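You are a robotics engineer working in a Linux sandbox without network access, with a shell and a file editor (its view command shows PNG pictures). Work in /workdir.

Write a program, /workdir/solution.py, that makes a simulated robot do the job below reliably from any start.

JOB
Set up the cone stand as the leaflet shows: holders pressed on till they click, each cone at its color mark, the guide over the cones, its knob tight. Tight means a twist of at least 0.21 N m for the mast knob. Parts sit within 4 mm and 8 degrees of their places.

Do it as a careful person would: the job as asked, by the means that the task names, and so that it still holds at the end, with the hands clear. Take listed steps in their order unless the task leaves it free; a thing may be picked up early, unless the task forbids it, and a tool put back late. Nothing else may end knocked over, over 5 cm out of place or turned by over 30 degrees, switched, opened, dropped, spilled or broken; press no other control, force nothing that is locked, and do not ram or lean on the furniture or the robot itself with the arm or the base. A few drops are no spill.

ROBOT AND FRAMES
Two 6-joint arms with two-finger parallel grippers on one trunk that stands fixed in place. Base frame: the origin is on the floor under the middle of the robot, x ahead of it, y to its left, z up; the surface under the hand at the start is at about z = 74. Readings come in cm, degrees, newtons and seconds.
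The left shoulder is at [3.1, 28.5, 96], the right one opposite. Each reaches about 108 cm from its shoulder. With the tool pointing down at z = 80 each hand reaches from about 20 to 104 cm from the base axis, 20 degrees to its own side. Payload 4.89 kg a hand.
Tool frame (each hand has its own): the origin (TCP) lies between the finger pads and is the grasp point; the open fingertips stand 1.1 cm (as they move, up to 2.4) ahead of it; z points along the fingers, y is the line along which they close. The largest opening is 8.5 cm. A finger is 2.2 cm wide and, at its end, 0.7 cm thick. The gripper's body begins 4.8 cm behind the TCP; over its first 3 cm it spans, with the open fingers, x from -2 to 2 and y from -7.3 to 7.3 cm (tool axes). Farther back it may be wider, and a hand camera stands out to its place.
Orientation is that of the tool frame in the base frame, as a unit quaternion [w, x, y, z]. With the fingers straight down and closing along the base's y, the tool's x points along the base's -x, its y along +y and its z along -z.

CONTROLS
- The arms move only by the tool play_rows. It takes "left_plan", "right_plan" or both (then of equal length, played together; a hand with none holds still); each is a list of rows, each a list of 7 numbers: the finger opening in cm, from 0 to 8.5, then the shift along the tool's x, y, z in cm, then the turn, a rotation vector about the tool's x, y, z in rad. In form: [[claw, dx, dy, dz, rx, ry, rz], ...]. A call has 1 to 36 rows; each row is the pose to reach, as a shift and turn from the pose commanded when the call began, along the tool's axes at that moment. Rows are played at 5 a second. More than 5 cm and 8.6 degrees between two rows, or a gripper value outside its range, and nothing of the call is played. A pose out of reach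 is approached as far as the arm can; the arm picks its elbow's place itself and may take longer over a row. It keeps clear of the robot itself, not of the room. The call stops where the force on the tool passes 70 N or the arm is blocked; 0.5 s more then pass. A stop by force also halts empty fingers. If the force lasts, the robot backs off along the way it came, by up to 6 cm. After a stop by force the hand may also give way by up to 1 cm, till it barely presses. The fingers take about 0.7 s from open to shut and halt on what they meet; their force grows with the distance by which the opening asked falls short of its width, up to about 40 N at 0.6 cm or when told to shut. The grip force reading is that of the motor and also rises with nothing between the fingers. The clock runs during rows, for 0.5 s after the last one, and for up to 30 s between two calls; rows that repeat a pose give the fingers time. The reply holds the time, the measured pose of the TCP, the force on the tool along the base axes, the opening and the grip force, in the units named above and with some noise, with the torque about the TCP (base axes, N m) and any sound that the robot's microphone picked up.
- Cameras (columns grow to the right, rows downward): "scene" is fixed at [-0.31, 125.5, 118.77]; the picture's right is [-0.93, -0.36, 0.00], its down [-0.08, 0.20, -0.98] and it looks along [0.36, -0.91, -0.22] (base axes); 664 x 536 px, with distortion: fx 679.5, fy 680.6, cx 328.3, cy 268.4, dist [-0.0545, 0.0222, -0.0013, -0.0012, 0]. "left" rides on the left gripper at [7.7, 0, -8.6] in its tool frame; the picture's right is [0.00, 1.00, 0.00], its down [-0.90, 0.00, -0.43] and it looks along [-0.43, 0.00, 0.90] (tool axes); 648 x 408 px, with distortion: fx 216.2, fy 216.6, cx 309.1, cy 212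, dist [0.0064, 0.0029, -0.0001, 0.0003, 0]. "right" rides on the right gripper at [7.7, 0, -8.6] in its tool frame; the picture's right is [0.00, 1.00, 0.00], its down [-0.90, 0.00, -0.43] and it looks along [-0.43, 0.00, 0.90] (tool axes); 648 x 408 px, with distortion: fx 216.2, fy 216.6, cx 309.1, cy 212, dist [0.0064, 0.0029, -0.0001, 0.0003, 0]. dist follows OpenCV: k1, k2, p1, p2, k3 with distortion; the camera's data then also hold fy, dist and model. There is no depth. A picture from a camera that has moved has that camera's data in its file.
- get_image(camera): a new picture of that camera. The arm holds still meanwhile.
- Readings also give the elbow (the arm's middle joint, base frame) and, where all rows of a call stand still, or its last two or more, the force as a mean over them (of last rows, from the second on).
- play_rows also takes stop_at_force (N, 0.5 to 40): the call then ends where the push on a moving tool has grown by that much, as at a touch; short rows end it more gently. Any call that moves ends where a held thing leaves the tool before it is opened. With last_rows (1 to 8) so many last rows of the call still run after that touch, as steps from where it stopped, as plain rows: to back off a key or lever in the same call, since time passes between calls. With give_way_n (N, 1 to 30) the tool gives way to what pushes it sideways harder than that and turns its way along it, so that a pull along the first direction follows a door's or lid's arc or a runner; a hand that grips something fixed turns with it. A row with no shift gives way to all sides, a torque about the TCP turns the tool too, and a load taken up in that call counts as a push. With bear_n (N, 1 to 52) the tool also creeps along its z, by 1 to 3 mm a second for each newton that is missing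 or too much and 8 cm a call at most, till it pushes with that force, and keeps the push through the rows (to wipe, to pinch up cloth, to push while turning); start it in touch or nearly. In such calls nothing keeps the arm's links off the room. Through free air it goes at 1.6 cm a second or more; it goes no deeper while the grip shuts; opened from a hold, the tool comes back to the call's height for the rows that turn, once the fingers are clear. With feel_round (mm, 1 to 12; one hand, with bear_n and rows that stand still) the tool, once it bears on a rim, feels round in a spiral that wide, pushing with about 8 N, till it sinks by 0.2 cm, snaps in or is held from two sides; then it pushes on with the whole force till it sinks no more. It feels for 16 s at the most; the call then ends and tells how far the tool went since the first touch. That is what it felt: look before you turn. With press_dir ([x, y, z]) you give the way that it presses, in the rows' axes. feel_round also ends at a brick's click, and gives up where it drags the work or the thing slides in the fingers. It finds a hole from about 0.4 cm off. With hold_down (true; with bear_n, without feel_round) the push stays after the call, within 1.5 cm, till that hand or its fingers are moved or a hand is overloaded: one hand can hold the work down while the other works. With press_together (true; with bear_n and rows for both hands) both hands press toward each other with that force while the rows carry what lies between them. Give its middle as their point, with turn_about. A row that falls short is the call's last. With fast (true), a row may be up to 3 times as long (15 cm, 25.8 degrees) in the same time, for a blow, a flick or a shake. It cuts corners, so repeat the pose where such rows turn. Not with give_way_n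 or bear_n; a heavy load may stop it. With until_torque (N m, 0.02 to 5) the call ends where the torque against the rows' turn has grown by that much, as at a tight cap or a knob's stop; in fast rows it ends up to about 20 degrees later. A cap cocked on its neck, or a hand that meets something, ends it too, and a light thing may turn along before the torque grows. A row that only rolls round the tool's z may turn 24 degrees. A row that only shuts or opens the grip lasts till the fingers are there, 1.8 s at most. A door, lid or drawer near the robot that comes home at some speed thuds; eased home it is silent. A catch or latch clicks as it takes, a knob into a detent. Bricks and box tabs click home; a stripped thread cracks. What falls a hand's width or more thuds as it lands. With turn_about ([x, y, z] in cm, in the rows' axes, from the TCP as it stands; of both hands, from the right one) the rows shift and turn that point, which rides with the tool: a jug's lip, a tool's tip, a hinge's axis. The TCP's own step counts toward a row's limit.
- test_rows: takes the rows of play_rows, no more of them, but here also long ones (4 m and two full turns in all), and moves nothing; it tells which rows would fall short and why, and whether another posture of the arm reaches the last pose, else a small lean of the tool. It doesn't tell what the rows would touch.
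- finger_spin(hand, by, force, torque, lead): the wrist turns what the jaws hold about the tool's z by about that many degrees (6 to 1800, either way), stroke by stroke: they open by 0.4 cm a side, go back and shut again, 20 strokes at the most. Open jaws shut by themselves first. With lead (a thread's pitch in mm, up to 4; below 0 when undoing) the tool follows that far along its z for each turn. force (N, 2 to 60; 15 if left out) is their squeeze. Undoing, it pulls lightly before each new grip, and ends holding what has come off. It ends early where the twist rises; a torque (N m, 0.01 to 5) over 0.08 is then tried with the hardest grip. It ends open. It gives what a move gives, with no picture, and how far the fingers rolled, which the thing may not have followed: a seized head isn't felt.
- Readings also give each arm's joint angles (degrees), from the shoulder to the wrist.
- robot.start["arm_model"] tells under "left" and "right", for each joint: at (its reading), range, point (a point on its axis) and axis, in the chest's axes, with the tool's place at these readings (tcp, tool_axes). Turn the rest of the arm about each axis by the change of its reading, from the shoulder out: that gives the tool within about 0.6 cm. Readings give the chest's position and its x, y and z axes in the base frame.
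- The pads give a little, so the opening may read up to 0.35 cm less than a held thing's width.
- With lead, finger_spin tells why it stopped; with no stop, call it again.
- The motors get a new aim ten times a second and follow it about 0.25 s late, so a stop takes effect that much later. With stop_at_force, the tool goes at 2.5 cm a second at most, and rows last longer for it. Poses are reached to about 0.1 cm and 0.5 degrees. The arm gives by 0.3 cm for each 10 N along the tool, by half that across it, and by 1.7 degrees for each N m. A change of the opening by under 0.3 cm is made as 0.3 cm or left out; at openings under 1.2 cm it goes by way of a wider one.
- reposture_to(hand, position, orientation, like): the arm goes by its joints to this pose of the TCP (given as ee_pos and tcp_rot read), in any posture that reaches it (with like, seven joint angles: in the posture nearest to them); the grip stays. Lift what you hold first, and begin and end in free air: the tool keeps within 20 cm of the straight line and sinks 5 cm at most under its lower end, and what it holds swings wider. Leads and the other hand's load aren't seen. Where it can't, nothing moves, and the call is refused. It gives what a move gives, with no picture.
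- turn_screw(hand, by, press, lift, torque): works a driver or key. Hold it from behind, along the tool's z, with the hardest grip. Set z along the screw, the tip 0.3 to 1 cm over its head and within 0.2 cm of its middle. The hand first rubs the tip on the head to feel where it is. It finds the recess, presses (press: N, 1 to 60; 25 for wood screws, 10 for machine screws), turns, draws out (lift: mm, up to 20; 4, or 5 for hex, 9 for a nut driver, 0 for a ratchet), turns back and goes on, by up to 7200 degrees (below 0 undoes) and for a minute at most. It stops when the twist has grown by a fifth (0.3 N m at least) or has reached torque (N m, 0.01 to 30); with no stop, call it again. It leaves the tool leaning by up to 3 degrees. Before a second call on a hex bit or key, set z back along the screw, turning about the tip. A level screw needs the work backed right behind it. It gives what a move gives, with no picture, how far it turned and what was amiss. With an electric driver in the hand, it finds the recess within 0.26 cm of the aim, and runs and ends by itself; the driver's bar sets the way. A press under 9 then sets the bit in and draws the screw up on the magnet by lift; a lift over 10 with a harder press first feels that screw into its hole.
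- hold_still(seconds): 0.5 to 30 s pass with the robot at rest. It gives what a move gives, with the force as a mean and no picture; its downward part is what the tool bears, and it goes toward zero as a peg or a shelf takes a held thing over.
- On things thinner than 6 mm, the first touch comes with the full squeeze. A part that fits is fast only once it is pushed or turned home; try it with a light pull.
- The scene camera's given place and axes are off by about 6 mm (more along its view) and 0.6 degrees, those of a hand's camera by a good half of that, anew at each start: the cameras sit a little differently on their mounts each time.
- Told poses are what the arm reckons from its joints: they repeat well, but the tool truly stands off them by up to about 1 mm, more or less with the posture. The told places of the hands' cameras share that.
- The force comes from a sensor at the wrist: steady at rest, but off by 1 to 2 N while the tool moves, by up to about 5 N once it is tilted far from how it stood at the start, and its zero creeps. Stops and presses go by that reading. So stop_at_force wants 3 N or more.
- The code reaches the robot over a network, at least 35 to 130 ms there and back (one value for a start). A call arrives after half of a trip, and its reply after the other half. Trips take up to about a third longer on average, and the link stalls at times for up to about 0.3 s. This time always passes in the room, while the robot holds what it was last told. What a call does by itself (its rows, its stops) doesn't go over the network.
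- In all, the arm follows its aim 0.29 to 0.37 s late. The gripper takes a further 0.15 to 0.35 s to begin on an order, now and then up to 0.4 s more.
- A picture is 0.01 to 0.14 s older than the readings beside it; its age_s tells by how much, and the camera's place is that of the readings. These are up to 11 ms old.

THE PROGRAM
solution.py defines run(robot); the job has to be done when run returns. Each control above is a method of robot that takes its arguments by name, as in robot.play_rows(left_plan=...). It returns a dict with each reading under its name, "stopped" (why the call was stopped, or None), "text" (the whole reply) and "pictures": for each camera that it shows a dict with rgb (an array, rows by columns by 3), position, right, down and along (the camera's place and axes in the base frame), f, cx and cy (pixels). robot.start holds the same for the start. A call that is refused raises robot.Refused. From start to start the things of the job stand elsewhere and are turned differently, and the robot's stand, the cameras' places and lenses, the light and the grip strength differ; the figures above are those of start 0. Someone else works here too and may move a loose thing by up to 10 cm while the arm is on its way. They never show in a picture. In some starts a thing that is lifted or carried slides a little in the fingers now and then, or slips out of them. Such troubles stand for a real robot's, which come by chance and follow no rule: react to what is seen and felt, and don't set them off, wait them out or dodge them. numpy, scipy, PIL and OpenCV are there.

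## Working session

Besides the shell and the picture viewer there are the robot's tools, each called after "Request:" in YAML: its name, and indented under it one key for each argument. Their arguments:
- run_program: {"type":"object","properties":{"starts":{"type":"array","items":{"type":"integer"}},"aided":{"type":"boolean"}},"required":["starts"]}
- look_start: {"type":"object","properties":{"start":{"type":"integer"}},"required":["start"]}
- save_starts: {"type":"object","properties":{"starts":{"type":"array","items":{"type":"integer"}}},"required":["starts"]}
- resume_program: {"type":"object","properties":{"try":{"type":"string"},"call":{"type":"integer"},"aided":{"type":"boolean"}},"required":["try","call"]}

Start 0 reads:
time_s: 0.0
left_ee_pos: [53.11, 18.02, 102.26]
left_tcp_rot: [0.0, 0.0, 1.0, 0.0]
left_force: [0.0, 0.0, 0.0]
left_ft_torque: [0.0, 0.0, 0.0]
left_width: 8.52
left_finger_force: 0.0
left_joint angles: [12.3, 5.1, 0.0, 102.6, 107.7, 90.0, 12.3]
left_elbow: [9.49, 40.5, 138.31]
right_ee_pos: [58.9, -37.72, 109.32]
right_tcp_rot: [0.001, 0.0, 1.0, -0.002]
right_force: [0.0, 0.0, 0.0]
right_ft_torque: [0.0, 0.0, 0.0]
right_width: 8.52
right_finger_force: 0.0
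right_joint angles: [-10.0, 3.3, 0.0, 93.9, 97.3, 90.2, -9.9]
right_elbow: [8.5, -41.7, 138.41]
chest position: [0.01, -0.01, 96.02]
chest axes: [[1.0, 0.0004, 0.0], [-0.0004, 1.0, 0.0], [0.0, 0.0, 1.0]]
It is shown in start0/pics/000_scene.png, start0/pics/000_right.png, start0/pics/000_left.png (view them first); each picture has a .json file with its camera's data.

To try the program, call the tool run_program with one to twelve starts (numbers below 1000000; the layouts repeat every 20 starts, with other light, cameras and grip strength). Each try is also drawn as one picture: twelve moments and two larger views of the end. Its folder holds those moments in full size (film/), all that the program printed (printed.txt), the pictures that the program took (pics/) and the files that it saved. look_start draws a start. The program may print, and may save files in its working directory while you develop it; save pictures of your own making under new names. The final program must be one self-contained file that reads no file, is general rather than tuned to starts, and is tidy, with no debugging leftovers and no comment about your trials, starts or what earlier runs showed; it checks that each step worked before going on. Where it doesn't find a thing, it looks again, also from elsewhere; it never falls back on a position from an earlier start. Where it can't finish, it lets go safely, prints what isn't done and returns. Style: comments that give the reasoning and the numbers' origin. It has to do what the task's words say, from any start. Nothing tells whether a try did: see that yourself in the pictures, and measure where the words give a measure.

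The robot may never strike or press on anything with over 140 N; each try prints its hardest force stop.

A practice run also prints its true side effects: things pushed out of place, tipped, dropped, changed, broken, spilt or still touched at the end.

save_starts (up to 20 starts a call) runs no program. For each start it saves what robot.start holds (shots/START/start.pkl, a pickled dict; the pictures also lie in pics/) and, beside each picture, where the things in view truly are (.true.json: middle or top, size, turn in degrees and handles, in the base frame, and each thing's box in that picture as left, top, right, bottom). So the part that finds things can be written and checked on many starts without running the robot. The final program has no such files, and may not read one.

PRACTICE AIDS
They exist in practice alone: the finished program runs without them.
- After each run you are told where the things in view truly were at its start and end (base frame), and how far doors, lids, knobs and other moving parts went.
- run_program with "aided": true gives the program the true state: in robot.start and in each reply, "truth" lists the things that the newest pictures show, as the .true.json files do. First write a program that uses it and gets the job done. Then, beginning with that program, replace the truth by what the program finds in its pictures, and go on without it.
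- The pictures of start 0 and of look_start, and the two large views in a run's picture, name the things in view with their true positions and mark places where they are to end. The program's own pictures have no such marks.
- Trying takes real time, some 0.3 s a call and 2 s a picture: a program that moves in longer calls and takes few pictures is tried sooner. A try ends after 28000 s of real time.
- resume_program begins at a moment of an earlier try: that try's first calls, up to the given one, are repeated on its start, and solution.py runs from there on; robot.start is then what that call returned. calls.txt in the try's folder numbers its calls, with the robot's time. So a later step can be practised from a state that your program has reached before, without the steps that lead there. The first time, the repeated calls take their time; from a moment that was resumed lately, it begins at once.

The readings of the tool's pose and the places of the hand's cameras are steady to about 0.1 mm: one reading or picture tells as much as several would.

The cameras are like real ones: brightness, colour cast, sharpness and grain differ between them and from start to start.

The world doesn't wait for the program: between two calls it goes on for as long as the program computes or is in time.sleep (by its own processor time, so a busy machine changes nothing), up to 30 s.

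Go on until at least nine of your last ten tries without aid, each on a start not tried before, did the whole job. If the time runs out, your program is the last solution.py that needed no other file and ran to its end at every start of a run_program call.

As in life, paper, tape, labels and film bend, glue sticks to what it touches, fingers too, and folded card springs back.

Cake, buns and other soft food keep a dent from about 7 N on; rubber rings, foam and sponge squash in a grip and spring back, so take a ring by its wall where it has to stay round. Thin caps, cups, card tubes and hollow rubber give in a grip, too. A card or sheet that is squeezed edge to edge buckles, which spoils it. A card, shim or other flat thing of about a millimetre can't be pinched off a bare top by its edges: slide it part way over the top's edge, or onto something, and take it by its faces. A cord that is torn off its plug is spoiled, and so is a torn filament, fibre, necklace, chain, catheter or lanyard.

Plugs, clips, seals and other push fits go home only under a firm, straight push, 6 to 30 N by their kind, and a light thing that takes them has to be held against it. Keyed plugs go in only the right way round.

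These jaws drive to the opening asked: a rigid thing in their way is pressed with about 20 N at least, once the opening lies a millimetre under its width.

```bash
cd /workdir; ls -laR . | head -50; cat start0/pics/*.json; nproc; free -g; python3 -c "import cv2, scipy, numpy; print(cv2.__version__, scipy.__version__, numpy.__version__)"; pip list 2>/dev/null
```

```text
.:
total 16
drwxr-xr-x  4 agent agent 4096 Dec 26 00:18 .
drwxr-xr-x 22 root  root  4096 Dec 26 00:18 ..
drwxr-xr-x  2 agent agent 4096 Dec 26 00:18 pics
drwxr-xr-x  3 agent agent 4096 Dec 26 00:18 start0

./pics:
total 8
drwxr-xr-x 2 agent agent 4096 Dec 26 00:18 .
drwxr-xr-x 4 agent agent 4096 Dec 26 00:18 ..

./start0:
total 12
drwxr-xr-x 3 agent agent 4096 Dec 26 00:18 .
drwxr-xr-x 4 agent agent 4096 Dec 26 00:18 ..
drwxr-xr-x 2 agent agent 4096 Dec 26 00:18 pics

./start0/pics:
total 1244
drwxr-xr-x 2 agent agent   4096 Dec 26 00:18 .
drwxr-xr-x 3 agent agent   4096 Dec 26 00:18 ..
-rw-r--r-- 1 agent agent    273 Jan  1  1970 000_left.json
-rw-r--r-- 1 agent agent 388273 Jan  1  1970 000_left.png
-rw-r--r-- 1 agent agent    269 Jan  1  1970 000_right.json
-rw-r--r-- 1 agent agent 380529 Jan  1  1970 000_right.png
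-rw-r--r-- 1 agent agent    275 Jan  1  1970 000_scene.json
-rw-r--r-- 1 agent agent 479952 Jan  1  1970 000_scene.png
{"position": [45.44, 18.01, 110.84], "right": [0.0004, 1.0, -0.0006], "down": [0.9025, -0.0002, 0.4305], "along": [0.4305, -0.0007, -0.9025], "f": 216.2, "cx": 309.1, "cy": 212.0, "fy": 216.6, "dist": [0.0064, 0.0029, -0.0001, 0.0003, 0], "model": "radial", "age_s": 0.023}{"position": [51.27, -37.73, 117.95], "right": [0.0004, 1.0, -0.0033], "down": [0.9024, 0.001, 0.431], "along": [0.431, -0.0031, -0.9024], "f": 216.2, "cx": 309.1, "cy": 212.0, "fy": 216.6, "dist": [0.0064, 0.0029, -0.0001, 0.0003, 0], "model": "radial", "age_s": 0.02}{"position": [-0.31, 125.5, 118.77], "right": [-0.931, -0.3649, 0.0], "down": [-0.0795, 0.2029, -0.976], "along": [0.3562, -0.9087, -0.2179], "f": 679.5, "cx": 328.3, "cy": 268.4, "fy": 680.6, "dist": [-0.0545, 0.0222, -0.0013, -0.0012, 0], "model": "radial", "age_s": 0.026}2
               total        used        free      shared  buff/cache   available
Mem:               3           0           3           0           0           3
Swap:              0           0           0
4.12.0 1.16.1 2.3.5
```

View /workdir/start0/pics/000_scene.png

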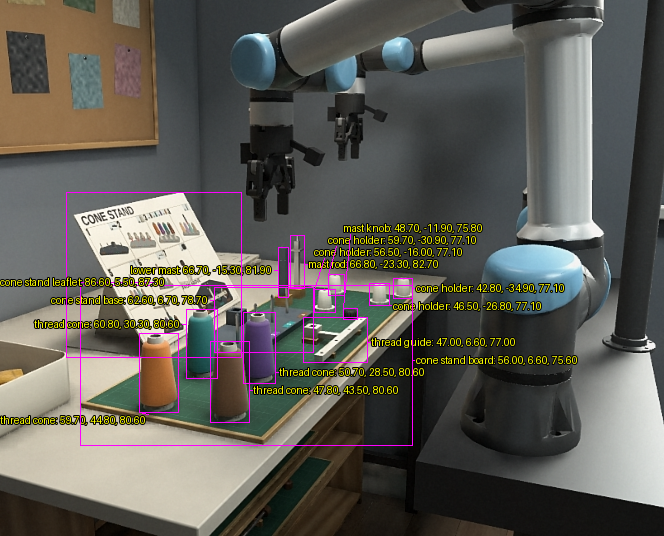

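View /workdir/start0/pics/000_right.png

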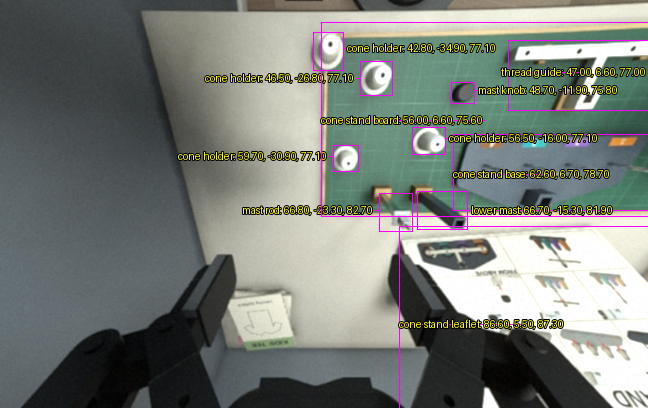

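View /workdir/start0/pics/000_left.png

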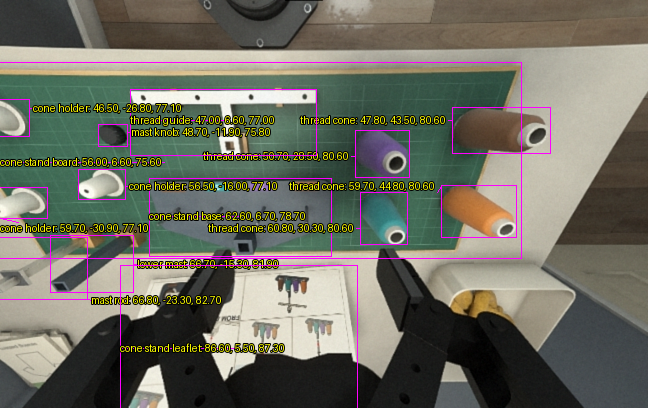

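Request:
save_starts:
  starts: [0,1,2,3,4,5,6,7,8,9,10,11,12,13,14,15,16,17,18,19]

```text
shots/0: start.pkl, pics/000_scene.true.json, pics/000_right.true.json, pics/000_left.true.json
shots/1: start.pkl, pics/000_scene.true.json, pics/000_right.true.json, pics/000_left.true.json
shots/2: start.pkl, pics/000_scene.true.json, pics/000_right.true.json, pics/000_left.true.json
shots/3: start.pkl, pics/000_scene.true.json, pics/000_right.true.json, pics/000_left.true.json
shots/4: start.pkl, pics/000_scene.true.json, pics/000_right.true.json, pics/000_left.true.json
shots/5: start.pkl, pics/000_scene.true.json, pics/000_right.true.json, pics/000_left.true.json
shots/6: start.pkl, pics/000_scene.true.json, pics/000_right.true.json, pics/000_left.true.json
shots/7: start.pkl, pics/000_scene.true.json, pics/000_right.true.json, pics/000_left.true.json
shots/8: start.pkl, pics/000_scene.true.json, pics/000_right.true.json, pics/000_left.true.json
shots/9: start.pkl, pics/000_scene.true.json, pics/000_right.true.json, pics/000_left.true.json
shots/10: start.pkl, pics/000_scene.true.json, pics/000_right.true.json, pics/000_left.true.json
shots/11: start.pkl, pics/000_scene.true.json, pics/000_right.true.json, pics/000_left.true.json
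shots/12: start.pkl, pics/000_scene.true.json, pics/000_right.true.json, pics/000_left.true.json
shots/13: start.pkl, pics/000_scene.true.json, pics/000_right.true.json, pics/000_left.true.json
shots/14: start.pkl, pics/000_scene.true.json, pics/000_right.true.json, pics/000_left.true.json
shots/15: start.pkl, pics/000_scene.true.json, pics/000_right.true.json, pics/000_left.true.json
shots/16: start.pkl, pics/000_scene.true.json, pics/000_right.true.json, pics/000_left.true.json
shots/17: start.pkl, pics/000_scene.true.json, pics/000_right.true.json, pics/000_left.true.json
shots/18: start.pkl, pics/000_scene.true.json, pics/000_right.true.json, pics/000_left.true.json
shots/19: start.pkl, pics/000_scene.true.json, pics/000_right.true.json, pics/000_left.true.json
```

Request:
look_start:
  start: 1

```text
time_s: 0.0
left_ee_pos: [67.92, 19.66, 102.49]
left_tcp_rot: [0.0, 0.0, 1.0, 0.0]
left_force: [0.0, 0.0, 0.0]
left_ft_torque: [0.0, 0.0, 0.0]
left_width: 8.52
left_finger_force: 0.1
left_joint angles: [8.1, 22.4, 0.0, 80.2, 102.7, 90.0, 8.1]
left_elbow: [22.0, 39.01, 135.31]
right_ee_pos: [64.86, -39.3, 108.0]
right_tcp_rot: [0.0, 0.001, 1.0, 0.0]
right_force: [0.0, 0.0, 0.0]
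right_ft_torque: [0.0, 0.0, 0.0]
right_width: 8.52
right_finger_force: 0.0
right_joint angles: [-10.5, 11.6, 0.0, 86.3, 97.9, 90.0, -10.4]
right_elbow: [14.51, -42.92, 137.61]
chest position: [0.0, -0.0, 96.01]
chest axes: [[1.0, 0.0, 0.0], [0.0, 1.0, 0.0], [0.0, 0.0, 1.0]]
pictures: runs/002_start1/pics/000_scene.png, runs/002_start1/pics/000_right.png, runs/002_start1/pics/000_left.png
```

```bash
cd /workdir; cat shots/0/pics/000_scene.true.json; echo; cat shots/0/pics/000_left.true.json | head -c 1500; python3 -c "
import pickle
d=pickle.load(open('shots/0/start.pkl','rb'))
for k,v in d.items():
    if k!='pictures': print(k,':',v)
for k,v in d['pictures'].items(): print(k,{a:(b if a!='rgb' else b.shape) for a,b in v.items()})
"
```

```text
{"time_s": 0.0, "things": [{"name": "cone stand base", "centre": [62.6, 6.7, 78.7], "size": [31.0, 13.5, 7.6], "yaw": -90.0, "tilt": 0, "foot_top_z": [74.9, 82.5], "box": [214, 287, 313, 352]}, {"name": "thread cone", "centre": [59.7, 44.8, 80.6], "size": [5.7, 5.4, 11.4], "yaw": 145.0, "tilt": 0, "foot_top_z": [74.9, 86.3], "box": [139, 333, 178, 412]}, {"name": "thread cone", "centre": [50.7, 28.5, 80.6], "size": [5.7, 5.4, 11.4], "yaw": 177.0, "tilt": 0, "foot_top_z": [74.9, 86.3], "box": [243, 312, 275, 383]}, {"name": "thread cone", "centre": [60.8, 30.3, 80.6], "size": [5.7, 5.4, 11.4], "yaw": 144.0, "tilt": 0, "foot_top_z": [74.9, 86.3], "box": [186, 309, 217, 378]}, {"name": "thread cone", "centre": [47.8, 43.5, 80.6], "size": [5.7, 5.4, 11.4], "yaw": 114.0, "tilt": 0, "foot_top_z": [74.9, 86.3], "box": [210, 341, 249, 422]}, {"name": "lower mast", "centre": [66.7, -15.3, 81.9], "size": [1.8, 1.8, 14.0], "yaw": -90.0, "tilt": 0, "foot_top_z": [74.9, 88.9], "box": [278, 247, 288, 297]}, {"name": "mast rod", "centre": [66.8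, -23.3, 82.7], "size": [2.6, 2.6, 15.6], "yaw": -90.0, "tilt": 0, "foot_top_z": [74.9, 90.4], "box": [290, 235, 304, 288]}, {"name": "thread guide", "centre": [47.0, 6.6, 77.0], "size": [25.6, 8.6, 2.2], "yaw": -90.0, "tilt": 0, "foot_top_z": [75.9, 78.1], "box": [303, 317, 367, 362]}, {"name": "cone holder", "centre": [46.5, -26.8, 77.1], "size": [4.8, 4.6, 4.5], "yaw": 90.0, "tilt": 0, "foot_top_z": [74.9, 79.4], "box": [369, 283, 389, 305]}, {"name": "cone holder", "centre": [42.8, -34.9, 77.1], "size": [4.8, 4.6, 4.5], "yaw": 17.0, "tilt": 0, "foot_top_z": [74.9, 79.4], "box": [393, 278, 412, 298]}, {"name": "cone holder", "centre": [56.5, -16.0, 77.1], "size": [4.8, 4.6, 4.5], "yaw": 45.0, "tilt": 0, "foot_top_z": [74.9, 79.4], "box": [314, 289, 335, 312]}, {"name": "cone holder", "centre": [59.7, -30.9, 77.1], "size": [4.8, 4.6, 4.5], "yaw": 136.0, "tilt": 0, "foot_top_z": [74.9, 79.4], "box": [328, 274, 344, 295]}, {"name": "mast knob", "centre": [48.7, -11.9, 75.8], "size": [3.0, 2.9, 1.8], "yaw": 90.0, "tilt": 0, "foot_top_z": [74.9, 76.7], "box": [343, 308, 357, 319]}, {"name": "cone stand board", "centre": [56.0, 6.6, 75.6], "size": [84.0, 32.0, 3.3], "yaw": -90.0, "tilt": 0, "foot_top_z": [74.0, 77.3], "box": [80, 285, 412, 445]}, {"name": "cone stand leaflet", "centre": [86.6, 5.5, 87.3], "size": [42.0, 19.3, 26.5], "yaw": -85.0, "tilt": 0, "foot_top_z": [74.0, 100.5], "box": [66, 192, 241, 357]}]}
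{"time_s": 0.0, "things": [{"name": "cone stand base", "centre": [62.6, 6.7, 78.7], "size": [31.0, 13.5, 7.6], "yaw": -90.0, "tilt": 0, "foot_top_z": [74.9, 82.5], "box": [149, 178, 331, 256]}, {"name": "thread cone", "centre": [59.7, 44.8, 80.6], "size": [5.7, 5.4, 11.4], "yaw": 145.0, "tilt": 0, "foot_top_z": [74.9, 86.3], "box": [441, 185, 516, 237]}, {"name": "thread cone", "centre": [50.7, 28.5, 80.6], "size": [5.7, 5.4, 11.4], "yaw": 177.0, "tilt": 0, "foot_top_z": [74.9, 86.3], "box": [355, 130, 409, 177]}, {"name": "thread cone", "centre": [60.8, 30.3, 80.6], "size": [5.7, 5.4, 11.4], "yaw": 144.0, "tilt": 0, "foot_top_z": [74.9, 86.3], "box": [360, 192, 407, 244]}, {"name": "thread cone", "centre": [47.8, 43.5, 80.6], "size": [5.7, 5.4, 11.4], "yaw": 114.0, "tilt": 0, "foot_top_z": [74.9, 86.3], "box": [452, 107, 550, 153]}, {"name": "lower mast", "centre": [66.7, -15.3, 81.9], "size": [1.8, 1.8, 14.0], "yaw": -90.0, "tilt": 0, "foot_top_z": [74.9, 88.9], "box": [50, 235, 133, 292]}, {"name": "mast rod", "centre": [66.8, -23.3, 82.7], "size": [2.6, 2.6, 15.6], "yaw": -90.0, "tilt": 0, "foot_top_z": [74.9, 90.4], "box": [-22, 237, 87, 299]}, {"name": "thread guide", "centre": [47.0, 6.6, 77.0], "size": [25.6, 8.6, 2.2], "yaw": -90.0, "tilt": 0, "foot_top_z": [75.9, 78.1], "box": [130, 89, 316, 155]}, {"name": "cone holder", "centre": [46.5, -26.8, 77.1], "size": [4.8, 4.6, 4.5], "yaw": 90.0, "tilt": 0, "foot_top_z": [74.9, 79.4], "box": [-33, 99, 29, 136]}, {"name": "stopped : None
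text : time_s: 0.0
left_ee_pos: [53.11, 18.02, 102.26]
left_tcp_rot: [0.0, 0.0, 1.0, 0.0]
left_force: [0.0, 0.0, 0.0]
left_ft_torque: [0.0, 0.0, 0.0]
left_width: 8.52
left_finger_force: 0.0
left_joint angles: [12.3, 5.1, 0.0, 102.6, 107.7, 90.0, 12.3]
left_elbow: [9.49, 40.5, 138.31]
right_ee_pos: [58.9, -37.72, 109.32]
right_tcp_rot: [0.001, 0.0, 1.0, -0.002]
right_force: [0.0, 0.0, 0.0]
right_ft_torque: [0.0, 0.0, 0.0]
right_width: 8.52
right_finger_force: 0.0
right_joint angles: [-10.0, 3.3, 0.0, 93.9, 97.3, 90.2, -9.9]
right_elbow: [8.5, -41.7, 138.41]
chest position: [0.01, -0.01, 96.02]
chest axes: [[1.0, 0.0004, 0.0], [-0.0004, 1.0, 0.0], [0.0, 0.0, 1.0]]
time_s : 0.0
left_ee_pos : [53.11, 18.02, 102.26]
left_tcp_rot : [0.0, 0.0, 1.0, 0.0]
left_force : [0.0, 0.0, 0.0]
left_ft_torque : [0.0, 0.0, 0.0]
left_width : 8.52
left_finger_force : 0.0
left_joint angles : [12.3, 5.1, 0.0, 102.6, 107.7, 90.0, 12.3]
left_elbow : [9.49, 40.5, 138.31]
right_ee_pos : [58.9, -37.72, 109.32]
right_tcp_rot : [0.001, 0.0, 1.0, -0.002]
right_force : [0.0, 0.0, 0.0]
right_ft_torque : [0.0, 0.0, 0.0]
right_width : 8.52
right_finger_force : 0.0
right_joint angles : [-10.0, 3.3, 0.0, 93.9, 97.3, 90.2, -9.9]
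right_elbow : [8.5, -41.7, 138.41]
chest position : [0.01, -0.01, 96.02]
chest axes : [[1.0, 0.0004, 0.0], [-0.0004, 1.0, 0.0], [0.0, 0.0, 1.0]]
arm_model : {'left': {'at': [12.29, 5.06, 0.0, 102.58, 107.65, 89.97, 12.27], 'range': [[-170.0, 170.0], [-95.0, 112.0], [0.0, 0.0], [2.0, 164.0], [-66.0, 273.0], [-170.0, 170.0], [-175.0, 175.0]], 'point': [[6.0, 42.0, 0.0], [3.06, 28.52, 0.0], [3.06, 28.52, 0.0], [9.51, 40.52, 42.33], [46.01, 32.56, 30.46], [43.31, 20.16, 30.46], [53.08, 18.02, 20.46]], 'axis': [[0.0, 0.0, -1.0], [0.2129, 0.9771, 0.0], [0.0, 0.0, 0.0], [0.2129, 0.9771, 0.0], [-0.2129, -0.9771, 0.0], [0.9771, -0.2129, 0.0003], [-0.0002, 0.0006, 1.0]], 'slides': [False, False, False, False, False, False, False], 'tcp': [53.09, 18.01, 6.26], 'tool_axes': [[-1.0, 0.0003, -0.0002], [0.0003, 1.0, -0.0006], [0.0002, -0.0006, -1.0]]}, 'right': {'at': [-9.96, 3.26, 0.0, 93.95, 97.29, 90.17, -9.94], 'range': [[-170.0, 170.0], [-95.0, 112.0], [0.0, 0.0], [2.0, 164.0], [-66.0, 273.0], [-170.0, 170.0], [-175.0, 175.0]], 'point': [[6.0, -42.0, 0.0], [8.39, -28.41, 0.0], [8.39, -28.41, 0.0], [8.5, -41.73, 42.43], [46.81, -48.45, 37.52], [49.0, -35.95, 37.52], [58.86, -37.71, 27.53]], 'axis': [[0.0, 0.0, 1.0], [0.1729, 0.9849, 0.0], [0.0, 0.0, 0.0], [0.1729, 0.9849, 0.0], [-0.1729, -0.9849, 0.0], [-0.9849, 0.1729, -0.0014], [0.0009, -0.0032, -1.0]], 'slides': [False, False, False, False, False, False, False], 'tcp': [58.87, -37.75, 13.33], 'tool_axes': [[-1.0, 0.0004, -0.0009], [0.0004, 1.0, -0.0032], [0.0009, -0.0032, -1.0]]}}
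scene {'position': array([ -0.31, 125.5 , 118.77]), 'right': array([-0.931 , -0.3649,  0.    ]), 'down': array([-0.0795,  0.2029, -0.976 ]), 'along': array([ 0.3562, -0.9087, -0.2179]), 'f': 679.5, 'cx': 328.3, 'cy': 268.4, 'fy': 680.6, 'dist': array([-0.0545,  0.0222, -0.0013, -0.0012,  0.    ]), 'model': 'radial', 'age_s': 0.026, 'rgb': (536, 664, 3)}
right {'position': array([ 51.27, -37.73, 117.95]), 'right': array([ 4.0e-04,  1.0e+00, -3.3e-03]), 'down': array([0.9024, 0.001 , 0.431 ]), 'along': array([ 0.431 , -0.0031, -0.9024]), 'f': 216.2, 'cx': 309.1, 'cy': 212.0, 'fy': 216.6, 'dist': array([ 0.0064,  0.0029, -0.0001,  0.0003,  0.    ]), 'model': 'radial', 'age_s': 0.02, 'rgb': (408, 648, 3)}
left {'position': array([ 45.44,  18.01, 110.84]), 'right': array([ 4.e-04,  1.e+00, -6.e-04]), 'down': array([ 9.025e-01, -2.000e-04,  4.305e-01]), 'along': array([ 4.305e-01, -7.000e-04, -9.025e-01]), 'f': 216.2, 'cx': 309.1, 'cy': 212.0, 'fy': 216.6, 'dist': array([ 0.0064,  0.0029, -0.0001,  0.0003,  0.    ]), 'model': 'radial', 'age_s': 0.023, 'rgb': (408, 648, 3)}
```

View /workdir/runs/002_start1/pics/000_scene.png

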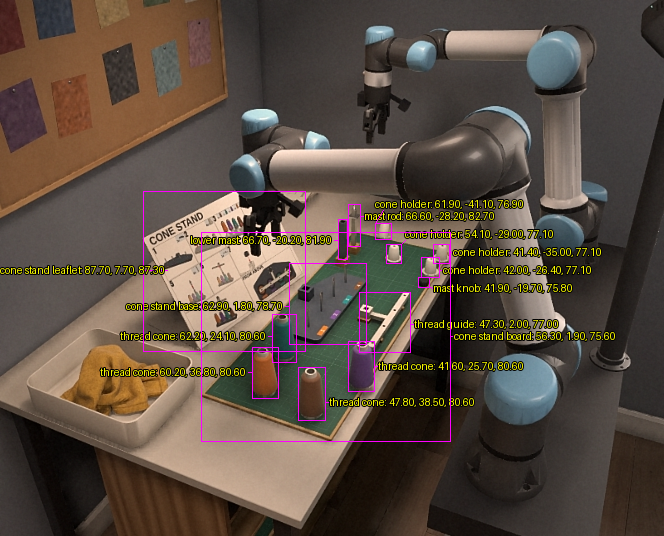

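View /workdir/runs/002_start1/pics/000_left.png

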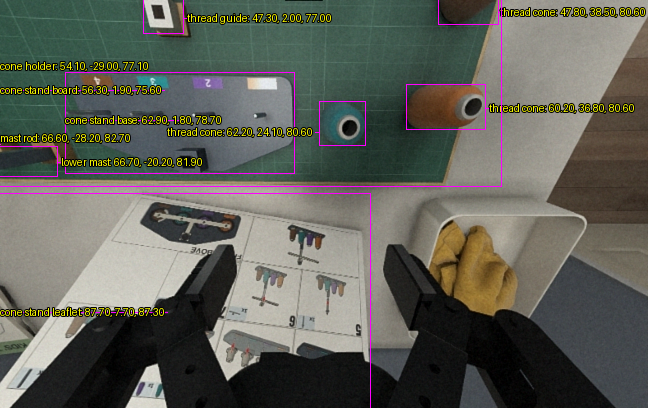

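```bash
cd /workdir; cat > lst.py <<'E'
import json,pickle,sys
for s in range(20):
    th={}
    for c in ['scene','left','right']:
        for t in json.load(open(f'shots/{s}/pics/000_{c}.true.json'))['things']:
            th[(t['name'],tuple(t['centre']))]=t
    d=pickle.load(open(f'shots/{s}/start.pkl','rb'))
    print('==',s,d['left_ee_pos'],d['right_ee_pos'],d['pictures']['scene']['position'],d['pictures']['left']['f'],d['pictures']['left']['rgb'].shape,d['pictures']['right']['f'], d['chest position'])
    for k in sorted(th):
        t=th[k]; print('  ',t['name'],t['centre'],t['size'],t['yaw'],t['tilt'],t['foot_top_z'])
E
python3 lst.py | head -120; python3 lst.py | grep -E "==|base|board|leaflet"
```

```text
== 0 [53.11, 18.02, 102.26] [58.9, -37.72, 109.32] [ -0.31 125.5  118.77] 216.2 (408, 648, 3) 216.2 [0.01, -0.01, 96.02]
   cone holder [42.8, -34.9, 77.1] [4.8, 4.6, 4.5] 17.0 0 [74.9, 79.4]
   cone holder [46.5, -26.8, 77.1] [4.8, 4.6, 4.5] 90.0 0 [74.9, 79.4]
   cone holder [56.5, -16.0, 77.1] [4.8, 4.6, 4.5] 45.0 0 [74.9, 79.4]
   cone holder [59.7, -30.9, 77.1] [4.8, 4.6, 4.5] 136.0 0 [74.9, 79.4]
   cone stand base [62.6, 6.7, 78.7] [31.0, 13.5, 7.6] -90.0 0 [74.9, 82.5]
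   cone stand board [56.0, 6.6, 75.6] [84.0, 32.0, 3.3] -90.0 0 [74.0, 77.3]
   cone stand leaflet [86.6, 5.5, 87.3] [42.0, 19.3, 26.5] -85.0 0 [74.0, 100.5]
   lower mast [66.7, -15.3, 81.9] [1.8, 1.8, 14.0] -90.0 0 [74.9, 88.9]
   mast knob [48.7, -11.9, 75.8] [3.0, 2.9, 1.8] 90.0 0 [74.9, 76.7]
   mast rod [66.8, -23.3, 82.7] [2.6, 2.6, 15.6] -90.0 0 [74.9, 90.4]
   thread cone [47.8, 43.5, 80.6] [5.7, 5.4, 11.4] 114.0 0 [74.9, 86.3]
   thread cone [50.7, 28.5, 80.6] [5.7, 5.4, 11.4] 177.0 0 [74.9, 86.3]
   thread cone [59.7, 44.8, 80.6] [5.7, 5.4, 11.4] 145.0 0 [74.9, 86.3]
   thread cone [60.8, 30.3, 80.6] [5.7, 5.4, 11.4] 144.0 0 [74.9, 86.3]
   thread guide [47.0, 6.6, 77.0] [25.6, 8.6, 2.2] -90.0 0 [75.9, 78.1]
== 1 [67.92, 19.66, 102.49] [64.86, -39.3, 108.0] [ -1.36 135.05 177.45] 216.2 (408, 648, 3) 216.2 [0.0, -0.0, 96.01]
   cone holder [41.4, -35.0, 77.1] [4.8, 4.6, 4.5] -106.0 0 [74.9, 79.4]
   cone holder [42.0, -26.4, 77.1] [4.8, 4.6, 4.5] -31.0 0 [74.9, 79.4]
   cone holder [54.1, -29.0, 77.1] [4.8, 4.6, 4.5] -93.0 0 [74.9, 79.4]
   cone holder [61.9, -41.1, 76.9] [4.8, 4.6, 4.5] -57.0 20 [73.7, 80.2]
   cone stand base [62.9, 1.8, 78.7] [31.0, 13.5, 7.6] -90.0 0 [74.9, 82.5]
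   cone stand board [56.3, 1.9, 75.6] [84.0, 32.0, 3.3] -90.0 0 [74.0, 77.3]
   cone stand leaflet [87.7, 7.7, 87.3] [42.0, 19.3, 26.5] -101.0 0 [74.0, 100.5]
   lower mast [66.7, -20.2, 81.9] [1.8, 1.8, 14.0] -90.0 0 [74.9, 88.9]
   mast knob [41.9, -19.7, 75.8] [3.0, 2.9, 1.8] -33.0 0 [74.9, 76.7]
   mast rod [66.6, -28.2, 82.7] [2.6, 2.6, 15.6] -90.0 0 [74.9, 90.4]
   thread cone [41.6, 25.7, 80.6] [5.7, 5.4, 11.4] 29.0 0 [74.9, 86.3]
   thread cone [47.8, 38.5, 80.6] [5.7, 5.4, 11.4] 151.0 0 [74.9, 86.3]
   thread cone [60.2, 36.8, 80.6] [5.7, 5.4, 11.4] 167.0 0 [74.9, 86.3]
   thread cone [62.2, 24.1, 80.6] [5.7, 5.4, 11.4] 98.0 0 [74.9, 86.3]
   thread guide [47.3, 2.0, 77.0] [25.6, 8.6, 2.2] -90.0 0 [75.9, 78.1]
== 2 [55.73, 26.35, 109.63] [52.5, -19.65, 104.32] [ 41.99  84.62 154.65] 216.2 (408, 648, 3) 216.2 [-0.0, -0.0, 95.98]
   cone holder [52.6, -28.7, 77.1] [4.8, 4.6, 4.5] -128.0 0 [74.9, 79.4]
   cone holder [57.7, -19.5, 77.1] [4.8, 4.6, 4.5] -154.0 0 [74.9, 79.4]
   cone holder [68.7, -11.7, 77.1] [4.8, 4.6, 4.5] 49.0 0 [74.9, 79.4]
   cone holder [71.2, -25.0, 77.1] [4.8, 4.6, 4.5] -154.0 0 [74.9, 79.4]
   cone stand base [72.9, 13.0, 78.7] [31.0, 13.5, 7.6] -89.0 0 [74.9, 82.5]
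   cone stand board [66.4, 12.9, 75.6] [84.0, 32.0, 3.3] -89.0 0 [74.0, 77.3]
   lower mast [77.2, -8.9, 81.9] [1.8, 1.8, 14.0] -89.0 0 [74.9, 88.9]
   mast knob [58.8, -8.2, 75.8] [3.0, 2.9, 1.8] -177.0 0 [74.9, 76.7]
   mast rod [77.3, -16.9, 82.7] [2.6, 2.6, 15.6] -89.0 0 [74.9, 90.4]
   thread cone [58.7, 33.1, 80.6] [5.7, 5.4, 11.4] -48.0 0 [74.9, 86.3]
   thread cone [59.9, 51.8, 80.6] [5.7, 5.4, 11.4] -132.0 0 [74.9, 86.3]
   thread cone [70.2, 34.6, 80.6] [5.7, 5.4, 11.4] 17.0 0 [74.9, 86.3]
   thread cone [72.2, 43.7, 80.6] [5.7, 5.4, 11.4] -43.0 0 [74.9, 86.3]
   thread guide [57.4, 12.7, 77.0] [25.6, 8.6, 2.2] -89.0 0 [75.9, 78.1]
== 3 [53.93, 15.3, 100.32] [52.85, -41.2, 104.48] [ 28.17 -15.65 183.37] 216.2 (408, 648, 3) 216.2 [0.0, 0.01, 95.99]
   cone holder [45.5, -27.7, 77.1] [4.8, 4.6, 4.5] -64.0 0 [74.9, 79.4]
   cone holder [46.1, -42.7, 77.1] [4.8, 4.6, 4.5] 74.0 0 [74.9, 79.4]
   cone holder [58.3, -40.4, 77.1] [4.8, 4.6, 4.5] 14.0 0 [74.9, 79.4]
   cone holder [59.7, -27.3, 77.1] [4.8, 4.6, 4.5] 14.0 0 [74.9, 79.4]
   cone stand base [67.8, -2.4, 78.7] [31.0, 13.5, 7.6] -90.0 0 [74.9, 82.5]
   cone stand board [61.3, -2.5, 75.6] [84.0, 32.0, 3.3] -90.0 0 [74.0, 77.3]
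   lower mast [71.9, -24.4, 81.9] [1.8, 1.8, 14.0] -90.0 0 [74.9, 88.9]
   mast knob [47.3, -19.1, 75.8] [3.0, 2.9, 1.8] -160.0 0 [74.9, 76.7]
   mast rod [72.0, -32.4, 82.7] [2.6, 2.6, 15.6] -90.0 0 [74.9, 90.4]
   thread cone [48.3, 20.9, 80.6] [5.7, 5.4, 11.4] -25.0 0 [74.9, 86.3]
   thread cone [53.7, 34.1, 80.6] [5.7, 5.4, 11.4] 58.0 0 [74.9, 86.3]
   thread cone [65.2, 37.8, 80.6] [5.7, 5.4, 11.4] -118.0 0 [74.9, 86.3]
   thread cone [66.1, 22.6, 80.6] [5.7, 5.4, 11.4] -7.0 0 [74.9, 86.3]
   thread guide [52.3, -2.5, 77.0] [25.6, 8.6, 2.2] -90.0 0 [75.9, 78.1]
== 4 [59.57, 30.46, 105.9] [58.9, -23.14, 106.48] [1.4000e-01 7.1030e+01 1.5276e+02] 216.2 (408, 648, 3) 216.2 [-0.01, -0.0, 96.02]
   cone holder [35.8, -26.3, 77.1] [4.8, 4.6, 4.5] -41.0 0 [74.9, 79.4]
   cone holder [36.2, -18.3, 77.1] [4.8, 4.6, 4.5] -63.0 0 [74.9, 79.4]
   cone holder [52.9, -9.9, 77.1] [4.8, 4.6, 4.5] -41.0 0 [74.9, 79.4]
   cone holder [54.7, -24.7, 77.1] [4.8, 4.6, 4.5] 8.0 0 [74.9, 79.4]
   cone stand base [57.7, 10.3, 78.7] [31.0, 13.5, 7.6] -90.0 0 [74.9, 82.5]
   cone stand board [51.2, 10.2, 75.6] [84.0, 32.0, 3.3] -90.0 0 [74.0, 77.3]
   cone stand leaflet [84.4, 15.3, 87.3] [42.0, 19.3, 26.5] -95.0 0 [74.0, 100.5]
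   lower mast [61.8, -11.7, 81.9] [1.8, 1.8, 14.0] -90.0 0 [74.9, 88.9]
   mast knob [35.6, -7.2, 75.8] [3.0, 2.9, 1.8] 54.0 0 [74.9, 76.7]
   mast rod [61.9, -19.7, 82.7] [2.6, 2.6, 15.6] -90.0 0 [74.9, 90.4]
   thread cone [42.1, 41.0, 80.6] [5.7, 5.4, 11.4] -151.0 0 [74.9, 86.3]
   thread cone [45.7, 29.7, 80.6] [5.7, 5.4, 11.4] -100.0 0 [74.9, 86.3]
   thread cone [55.1, 32.6, 80.6] [5.7, 5.4, 11.4] -152.0 0 [74.9, 86.3]
   thread cone [55.8, 51.4, 80.6] [5.7, 5.4, 11.4] 18.0 0 [74.9, 86.3]
   thread guide [42.2, 10.2, 77.0] [25.6, 8.6, 2.2] -90.0 0 [75.9, 78.1]
== 5 [64.91, 32.28, 101.91] [68.27, -21.3, 99.81] [ 30.14 -38.59 165.6 ] 216.2 (408, 648, 3) 216.2 [0.01, -0.01, 95.99]
   cone holder [41.6, -13.8, 77.1] [4.8, 4.6, 4.5] -92.0 0 [74.9, 79.4]
   cone holder [47.9, -23.8, 77.1] [4.8, 4.6, 4.5] 7.0 0 [74.9, 79.4]
   cone holder [50.8, -10.6, 77.1] [4.8, 4.6, 4.5] -155.0 0 [74.9, 79.4]
   cone holder [58.6, -21.0, 77.1] [4.8, 4.6, 4.5] 20.0 0 [74.9, 79.4]
   cone stand base [62.8, 12.6, 78.7] [31.0, 13.5, 7.6] -91.0 0 [74.9, 82.5]
   cone stand board [56.2, 12.8, 75.6] [84.0, 32.0, 3.3] -91.0 0 [74.0, 77.3]
   cone stand leaflet [90.3, 14.9, 87.3] [42.0, 19.3, 26.5] -90.0 0 [74.0, 100.5]
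   lower mast [66.3, -9.4, 81.9] [1.8, 1.8, 14.0] -91.0 0 [74.9, 88.9]
   mast knob [43.2, -5.6, 75.8] [3.0, 2.9, 1.8] 180.0 0 [74.9, 76.7]
   mast rod [66.2, -17.4, 82.7] [2.6, 2.6, 15.6] -91.0 0 [74.9, 90.4]
   thread cone [44.6, 38.2, 80.6] [5.7, 5.4, 11.4] 170.0 0 [74.9, 86.3]
   thread cone [55.3, 44.7, 80.6] [5.7, 5.4, 11.4] -77.0 0 [74.9, 86.3]
   thread cone [59.6, 35.7, 80.6] [5.7, 5.4, 11.4] -171.0 0 [74.9, 86.3]
   thread cone [65.3, 47.7, 80.6] [5.7, 5.4, 11.4] 165.0 0 [74.9, 86.3]
   thread guide [47.2, 12.9, 77.0] [25.6, 8.6, 2.2] -91.0 0 [75.9, 78.1]
== 6 [63.14, 15.2, 107.7] [58.52, -40.48, 106.46] [ 31.86 -10.07 183.91] 216.2 (408, 648, 3) 216.2 [-0.01, -0.02, 96.0]
   cone holder [63.7, -47.4, 76.8] [4.8, 4.6, 4.5] 168.0 17 [73.9, 79.8]
   cone holder [65.0, -30.6, 77.1] [4.8, 4.6, 4.5] 4.0 0 [74.9, 79.4]
   cone holder [74.0, -31.0, 77.1] [4.8, 4.6, 4.5] 86.0 0 [74.9, 79.4]
   cone holder [74.2, -45.2, 77.1] [4.8, 4.6, 4.5] 97.0 0 [74.9, 79.4]
   cone stand base [78.1, -4.0, 78.7] [31.0, 13.5, 7.6] -90.0 0 [74.9, 82.5]
   cone stand board [71.5, -4.0, 75.6] [84.0, 32.0, 3.3] -90.0 0 [74.0, 77.3]
   lower mast [82.0, -26.0, 81.9] [1.8, 1.8, 14.0] -90.0 0 [74.9, 88.9]
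   mast knob [67.8, -22.8, 75.8] [3.0, 2.9, 1.8] -53.0 0 [74.9, 76.7]
   mast rod [82.0, -34.0, 82.7] [2.6, 2.6, 15.6] -90.0 0 [74.9, 90.4]
   thread cone [56.8, 14.9, 80.6] [5.7, 5.4, 11.4] -26.0 0 [74.9, 86.3]
   thread cone [66.4, 34.9, 80.6] [5.7, 5.4, 11.4] 158.0 0 [74.9, 86.3]
   thread cone [75.4, 34.6, 80.6] [5.7, 5.4, 11.4] 147.0 0 [74.9, 86.3]
   thread cone [78.9, 15.9, 80.6] [5.7, 5.4, 11.4] -177.0 0 [74.9, 86.3]
   thread guide [62.5, -4.0, 77.0] [25.6, 8.6, 2.2] -90.0 0 [75.9, 78.1]
== 7 [61.86, 20.72, 101.64] [55.96, -20.31, 109.65] [ -5.1   87.64 227.14] 216.2 (408, 648, 3) 216.2 [-0.0, -0.0, 96.0]
   cone holder [66.5, -31.8, 76.9] [4.8, 4.6, 4.5] -18.0 18 [73.8, 79.9]
   cone holder [68.6, -13.4, 77.1] [4.8, 4.6, 4.5] 72.0 0 [74.9, 79.4]
   cone holder [76.6, -26.5, 77.1] [4.8, 4.6, 4.5] 11.0 0 [74.9, 79.4]
   cone holder [76.7, -9.5, 77.1] [4.8, 4.6, 4.5] -121.0 0 [74.9, 79.4]
   cone stand base [78.5, 11.3, 78.7] [31.0, 13.5, 7.6] -90.0 0 [74.9, 82.5]
   cone stand board [72.0, 11.3, 75.6] [84.0, 32.0, 3.3] -90.0 0 [74.0, 77.3]
   lower mast [82.4, -10.7, 81.9] [1.8, 1.8, 14.0] -90.0 0 [74.9, 88.9]
   mast knob [57.0, -6.1, 75.8] [3.0, 2.9, 1.8] 71.0 0 [74.9, 76.7]
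   mast rod [82.3, -18.7, 82.7] [2.6, 2.6, 15.6] -90.0 0 [74.9, 90.4]
   thread cone [67.5, 35.4, 80.6] [5.7, 5.4, 11.4] -101.0 0 [74.9, 86.3]
== 0 [53.11, 18.02, 102.26] [58.9, -37.72, 109.32] [ -0.31 125.5  118.77] 216.2 (408, 648, 3) 216.2 [0.01, -0.01, 96.02]
   cone stand base [62.6, 6.7, 78.7] [31.0, 13.5, 7.6] -90.0 0 [74.9, 82.5]
   cone stand board [56.0, 6.6, 75.6] [84.0, 32.0, 3.3] -90.0 0 [74.0, 77.3]
   cone stand leaflet [86.6, 5.5, 87.3] [42.0, 19.3, 26.5] -85.0 0 [74.0, 100.5]
== 1 [67.92, 19.66, 102.49] [64.86, -39.3, 108.0] [ -1.36 135.05 177.45] 216.2 (408, 648, 3) 216.2 [0.0, -0.0, 96.01]
   cone stand base [62.9, 1.8, 78.7] [31.0, 13.5, 7.6] -90.0 0 [74.9, 82.5]
   cone stand board [56.3, 1.9, 75.6] [84.0, 32.0, 3.3] -90.0 0 [74.0, 77.3]
   cone stand leaflet [87.7, 7.7, 87.3] [42.0, 19.3, 26.5] -101.0 0 [74.0, 100.5]
== 2 [55.73, 26.35, 109.63] [52.5, -19.65, 104.32] [ 41.99  84.62 154.65] 216.2 (408, 648, 3) 216.2 [-0.0, -0.0, 95.98]
   cone stand base [72.9, 13.0, 78.7] [31.0, 13.5, 7.6] -89.0 0 [74.9, 82.5]
   cone stand board [66.4, 12.9, 75.6] [84.0, 32.0, 3.3] -89.0 0 [74.0, 77.3]
== 3 [53.93, 15.3, 100.32] [52.85, -41.2, 104.48] [ 28.17 -15.65 183.37] 216.2 (408, 648, 3) 216.2 [0.0, 0.01, 95.99]
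   cone stand base [67.8, -2.4, 78.7] [31.0, 13.5, 7.6] -90.0 0 [74.9, 82.5]
   cone stand board [61.3, -2.5, 75.6] [84.0, 32.0, 3.3] -90.0 0 [74.0, 77.3]
== 4 [59.57, 30.46, 105.9] [58.9, -23.14, 106.48] [1.4000e-01 7.1030e+01 1.5276e+02] 216.2 (408, 648, 3) 216.2 [-0.01, -0.0, 96.02]
   cone stand base [57.7, 10.3, 78.7] [31.0, 13.5, 7.6] -90.0 0 [74.9, 82.5]
   cone stand board [51.2, 10.2, 75.6] [84.0, 32.0, 3.3] -90.0 0 [74.0, 77.3]
   cone stand leaflet [84.4, 15.3, 87.3] [42.0, 19.3, 26.5] -95.0 0 [74.0, 100.5]
== 5 [64.91, 32.28, 101.91] [68.27, -21.3, 99.81] [ 30.14 -38.59 165.6 ] 216.2 (408, 648, 3) 216.2 [0.01, -0.01, 95.99]
   cone stand base [62.8, 12.6, 78.7] [31.0, 13.5, 7.6] -91.0 0 [74.9, 82.5]
   cone stand board [56.2, 12.8, 75.6] [84.0, 32.0, 3.3] -91.0 0 [74.0, 77.3]
   cone stand leaflet [90.3, 14.9, 87.3] [42.0, 19.3, 26.5] -90.0 0 [74.0, 100.5]
== 6 [63.14, 15.2, 107.7] [58.52, -40.48, 106.46] [ 31.86 -10.07 183.91] 216.2 (408, 648, 3) 216.2 [-0.01, -0.02, 96.0]
   cone stand base [78.1, -4.0, 78.7] [31.0, 13.5, 7.6] -90.0 0 [74.9, 82.5]
   cone stand board [71.5, -4.0, 75.6] [84.0, 32.0, 3.3] -90.0 0 [74.0, 77.3]
== 7 [61.86, 20.72, 101.64] [55.96, -20.31, 109.65] [ -5.1   87.64 227.14] 216.2 (408, 648, 3) 216.2 [-0.0, -0.0, 96.0]
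   cone stand base [78.5, 11.3, 78.7] [31.0, 13.5, 7.6] -90.0 0 [74.9, 82.5]
   cone stand board [72.0, 11.3, 75.6] [84.0, 32.0, 3.3] -90.0 0 [74.0, 77.3]
== 8 [54.89, 11.42, 109.12] [66.95, -38.76, 103.42] [ 16.92  81.04 123.52] 216.2 (408, 648, 3) 216.2 [0.01, 0.01, 95.99]
   cone stand base [63.4, 3.7, 78.7] [31.0, 13.5, 7.6] -91.0 0 [74.9, 82.5]
   cone stand board [56.8, 3.7, 75.6] [84.0, 32.0, 3.3] -91.0 0 [74.0, 77.3]
== 9 [55.33, 8.88, 103.51] [49.24, -26.76, 110.09] [ 22.48  66.94 143.04] 216.2 (408, 648, 3) 216.2 [0.0, 0.0, 96.02]
   cone stand base [72.5, -1.6, 78.7] [31.0, 13.5, 7.6] -91.0 0 [74.9, 82.5]
   cone stand board [65.9, -1.5, 75.6] [84.0, 32.0, 3.3] -91.0 0 [74.0, 77.3]
== 10 [55.22, 9.64, 101.96] [67.1, -34.87, 101.76] [ 21.21 115.53 111.77] 216.2 (408, 648, 3) 216.2 [0.03, 0.0, 96.0]
   cone stand base [77.7, -0.1, 78.7] [31.0, 13.5, 7.6] -90.0 0 [74.9, 82.5]
   cone stand board [71.1, -0.1, 75.6] [84.0, 32.0, 3.3] -90.0 0 [74.0, 77.3]
== 11 [52.42, 19.59, 102.08] [67.06, -34.3, 109.24] [ 41.69  21.13 182.59] 216.2 (408, 648, 3) 216.2 [-0.01, -0.01, 96.0]
   cone stand base [72.9, 5.4, 78.7] [31.0, 13.5, 7.6] -90.0 0 [74.9, 82.5]
   cone stand board [66.4, 5.3, 75.6] [84.0, 32.0, 3.3] -90.0 0 [74.0, 77.3]
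== 12 [53.39, 17.01, 101.68] [60.45, -29.41, 109.74] [-43.41 116.37 189.24] 216.2 (408, 648, 3) 216.2 [0.01, 0.01, 95.99]
   cone stand base [63.0, 11.0, 78.7] [31.0, 13.5, 7.6] -90.0 0 [74.9, 82.5]
   cone stand board [56.5, 11.0, 75.6] [84.0, 32.0, 3.3] -90.0 0 [74.0, 77.3]
   cone stand leaflet [89.8, 1.8, 87.3] [42.0, 19.3, 26.5] -85.0 0 [74.0, 100.5]
== 13 [58.97, 22.9, 104.56] [57.18, -18.78, 107.54] [-1.1000e-01  6.3280e+01  1.4273e+02] 216.2 (408, 648, 3) 216.2 [0.0, -0.01, 95.99]
   cone stand base [72.7, 9.6, 78.7] [31.0, 13.5, 7.6] -90.0 0 [74.9, 82.5]
   cone stand board [66.2, 9.6, 75.6] [84.0, 32.0, 3.3] -90.0 0 [74.0, 77.3]
== 14 [55.9, 4.08, 105.6] [46.1, -37.85, 103.75] [-10.65  87.55 153.98] 216.2 (408, 648, 3) 216.2 [-0.01, 0.01, 96.0]
   cone stand base [62.8, -6.4, 78.7] [31.0, 13.5, 7.6] -90.0 0 [74.9, 82.5]
   cone stand board [56.3, -6.5, 75.6] [84.0, 32.0, 3.3] -90.0 0 [74.0, 77.3]
   cone stand leaflet [86.2, -11.9, 87.3] [42.0, 19.3, 26.5] -87.0 0 [74.0, 100.5]
== 15 [56.1, 21.37, 105.78] [65.78, -37.29, 107.6] [ 32.33  82.05 140.  ] 216.2 (408, 648, 3) 216.2 [-0.01, -0.0, 96.01]
   cone stand base [78.0, 6.0, 78.7] [31.0, 13.5, 7.6] -90.0 0 [74.9, 82.5]
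   cone stand board [71.5, 6.0, 75.6] [84.0, 32.0, 3.3] -90.0 0 [74.0, 77.3]
== 16 [64.58, 21.28, 107.62] [59.96, -33.47, 99.45] [ 15.45  73.2  144.54] 216.2 (408, 648, 3) 216.2 [0.01, -0.01, 96.01]
   cone stand base [77.1, 3.4, 78.7] [31.0, 13.5, 7.6] -87.0 0 [74.9, 82.5]
   cone stand board [71.5, 6.0, 75.6] [84.0, 32.0, 3.3] -90.0 0 [74.0, 77.3]
== 17 [57.79, 18.76, 108.5] [60.26, -27.07, 106.91] [-23.53  92.8  158.97] 216.2 (408, 648, 3) 216.2 [-0.01, 0.01, 96.0]
   cone stand base [68.4, 11.0, 78.7] [31.0, 13.5, 7.6] -90.0 0 [74.9, 82.5]
   cone stand board [61.8, 11.0, 75.6] [84.0, 32.0, 3.3] -90.0 0 [74.0, 77.3]
== 18 [66.94, 29.82, 104.15] [52.7, -19.2, 103.31] [ 48.52  15.82 187.88] 216.2 (408, 648, 3) 216.2 [0.0, 0.0, 96.01]
   cone stand base [78.1, 11.0, 78.7] [31.0, 13.5, 7.6] -90.0 0 [74.9, 82.5]
   cone stand board [71.5, 11.0, 75.6] [84.0, 32.0, 3.3] -90.0 0 [74.0, 77.3]
== 19 [60.58, 13.56, 102.89] [54.73, -41.16, 103.71] [ -9.86  81.45 155.66] 216.2 (408, 648, 3) 216.2 [0.01, 0.0, 96.01]
   cone stand base [77.6, -0.4, 78.7] [31.0, 13.5, 7.6] -90.0 0 [74.9, 82.5]
   cone stand board [71.1, -0.4, 75.6] [84.0, 32.0, 3.3] -90.0 0 [74.0, 77.3]
```

```bash
cd /workdir; cat > mont.py <<'E'
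import cv2,numpy as np,pickle
for c in ['scene','left','right']:
  for g in range(2):
    ims=[]
    for s in range(g*10,g*10+10):
        d=pickle.load(open(f'shots/{s}/start.pkl','rb'))
        im=d['pictures'][c]['rgb'][:,:,::-1].copy()
        im=cv2.resize(im,(500,400 if c=='scene' else 315))
        cv2.putText(im,str(s),(5,25),0,0.9,(0,255,255),2)
        ims.append(im)
    ims+= [ims[0]*0]*2
    cv2.imwrite(f'/tmp/m_{c}_{g}.png',np.vstack([np.hstack(ims[i:i+4]) for i in range(0,12,4)]))
E
python3 mont.py
```

```text
(no output)
```

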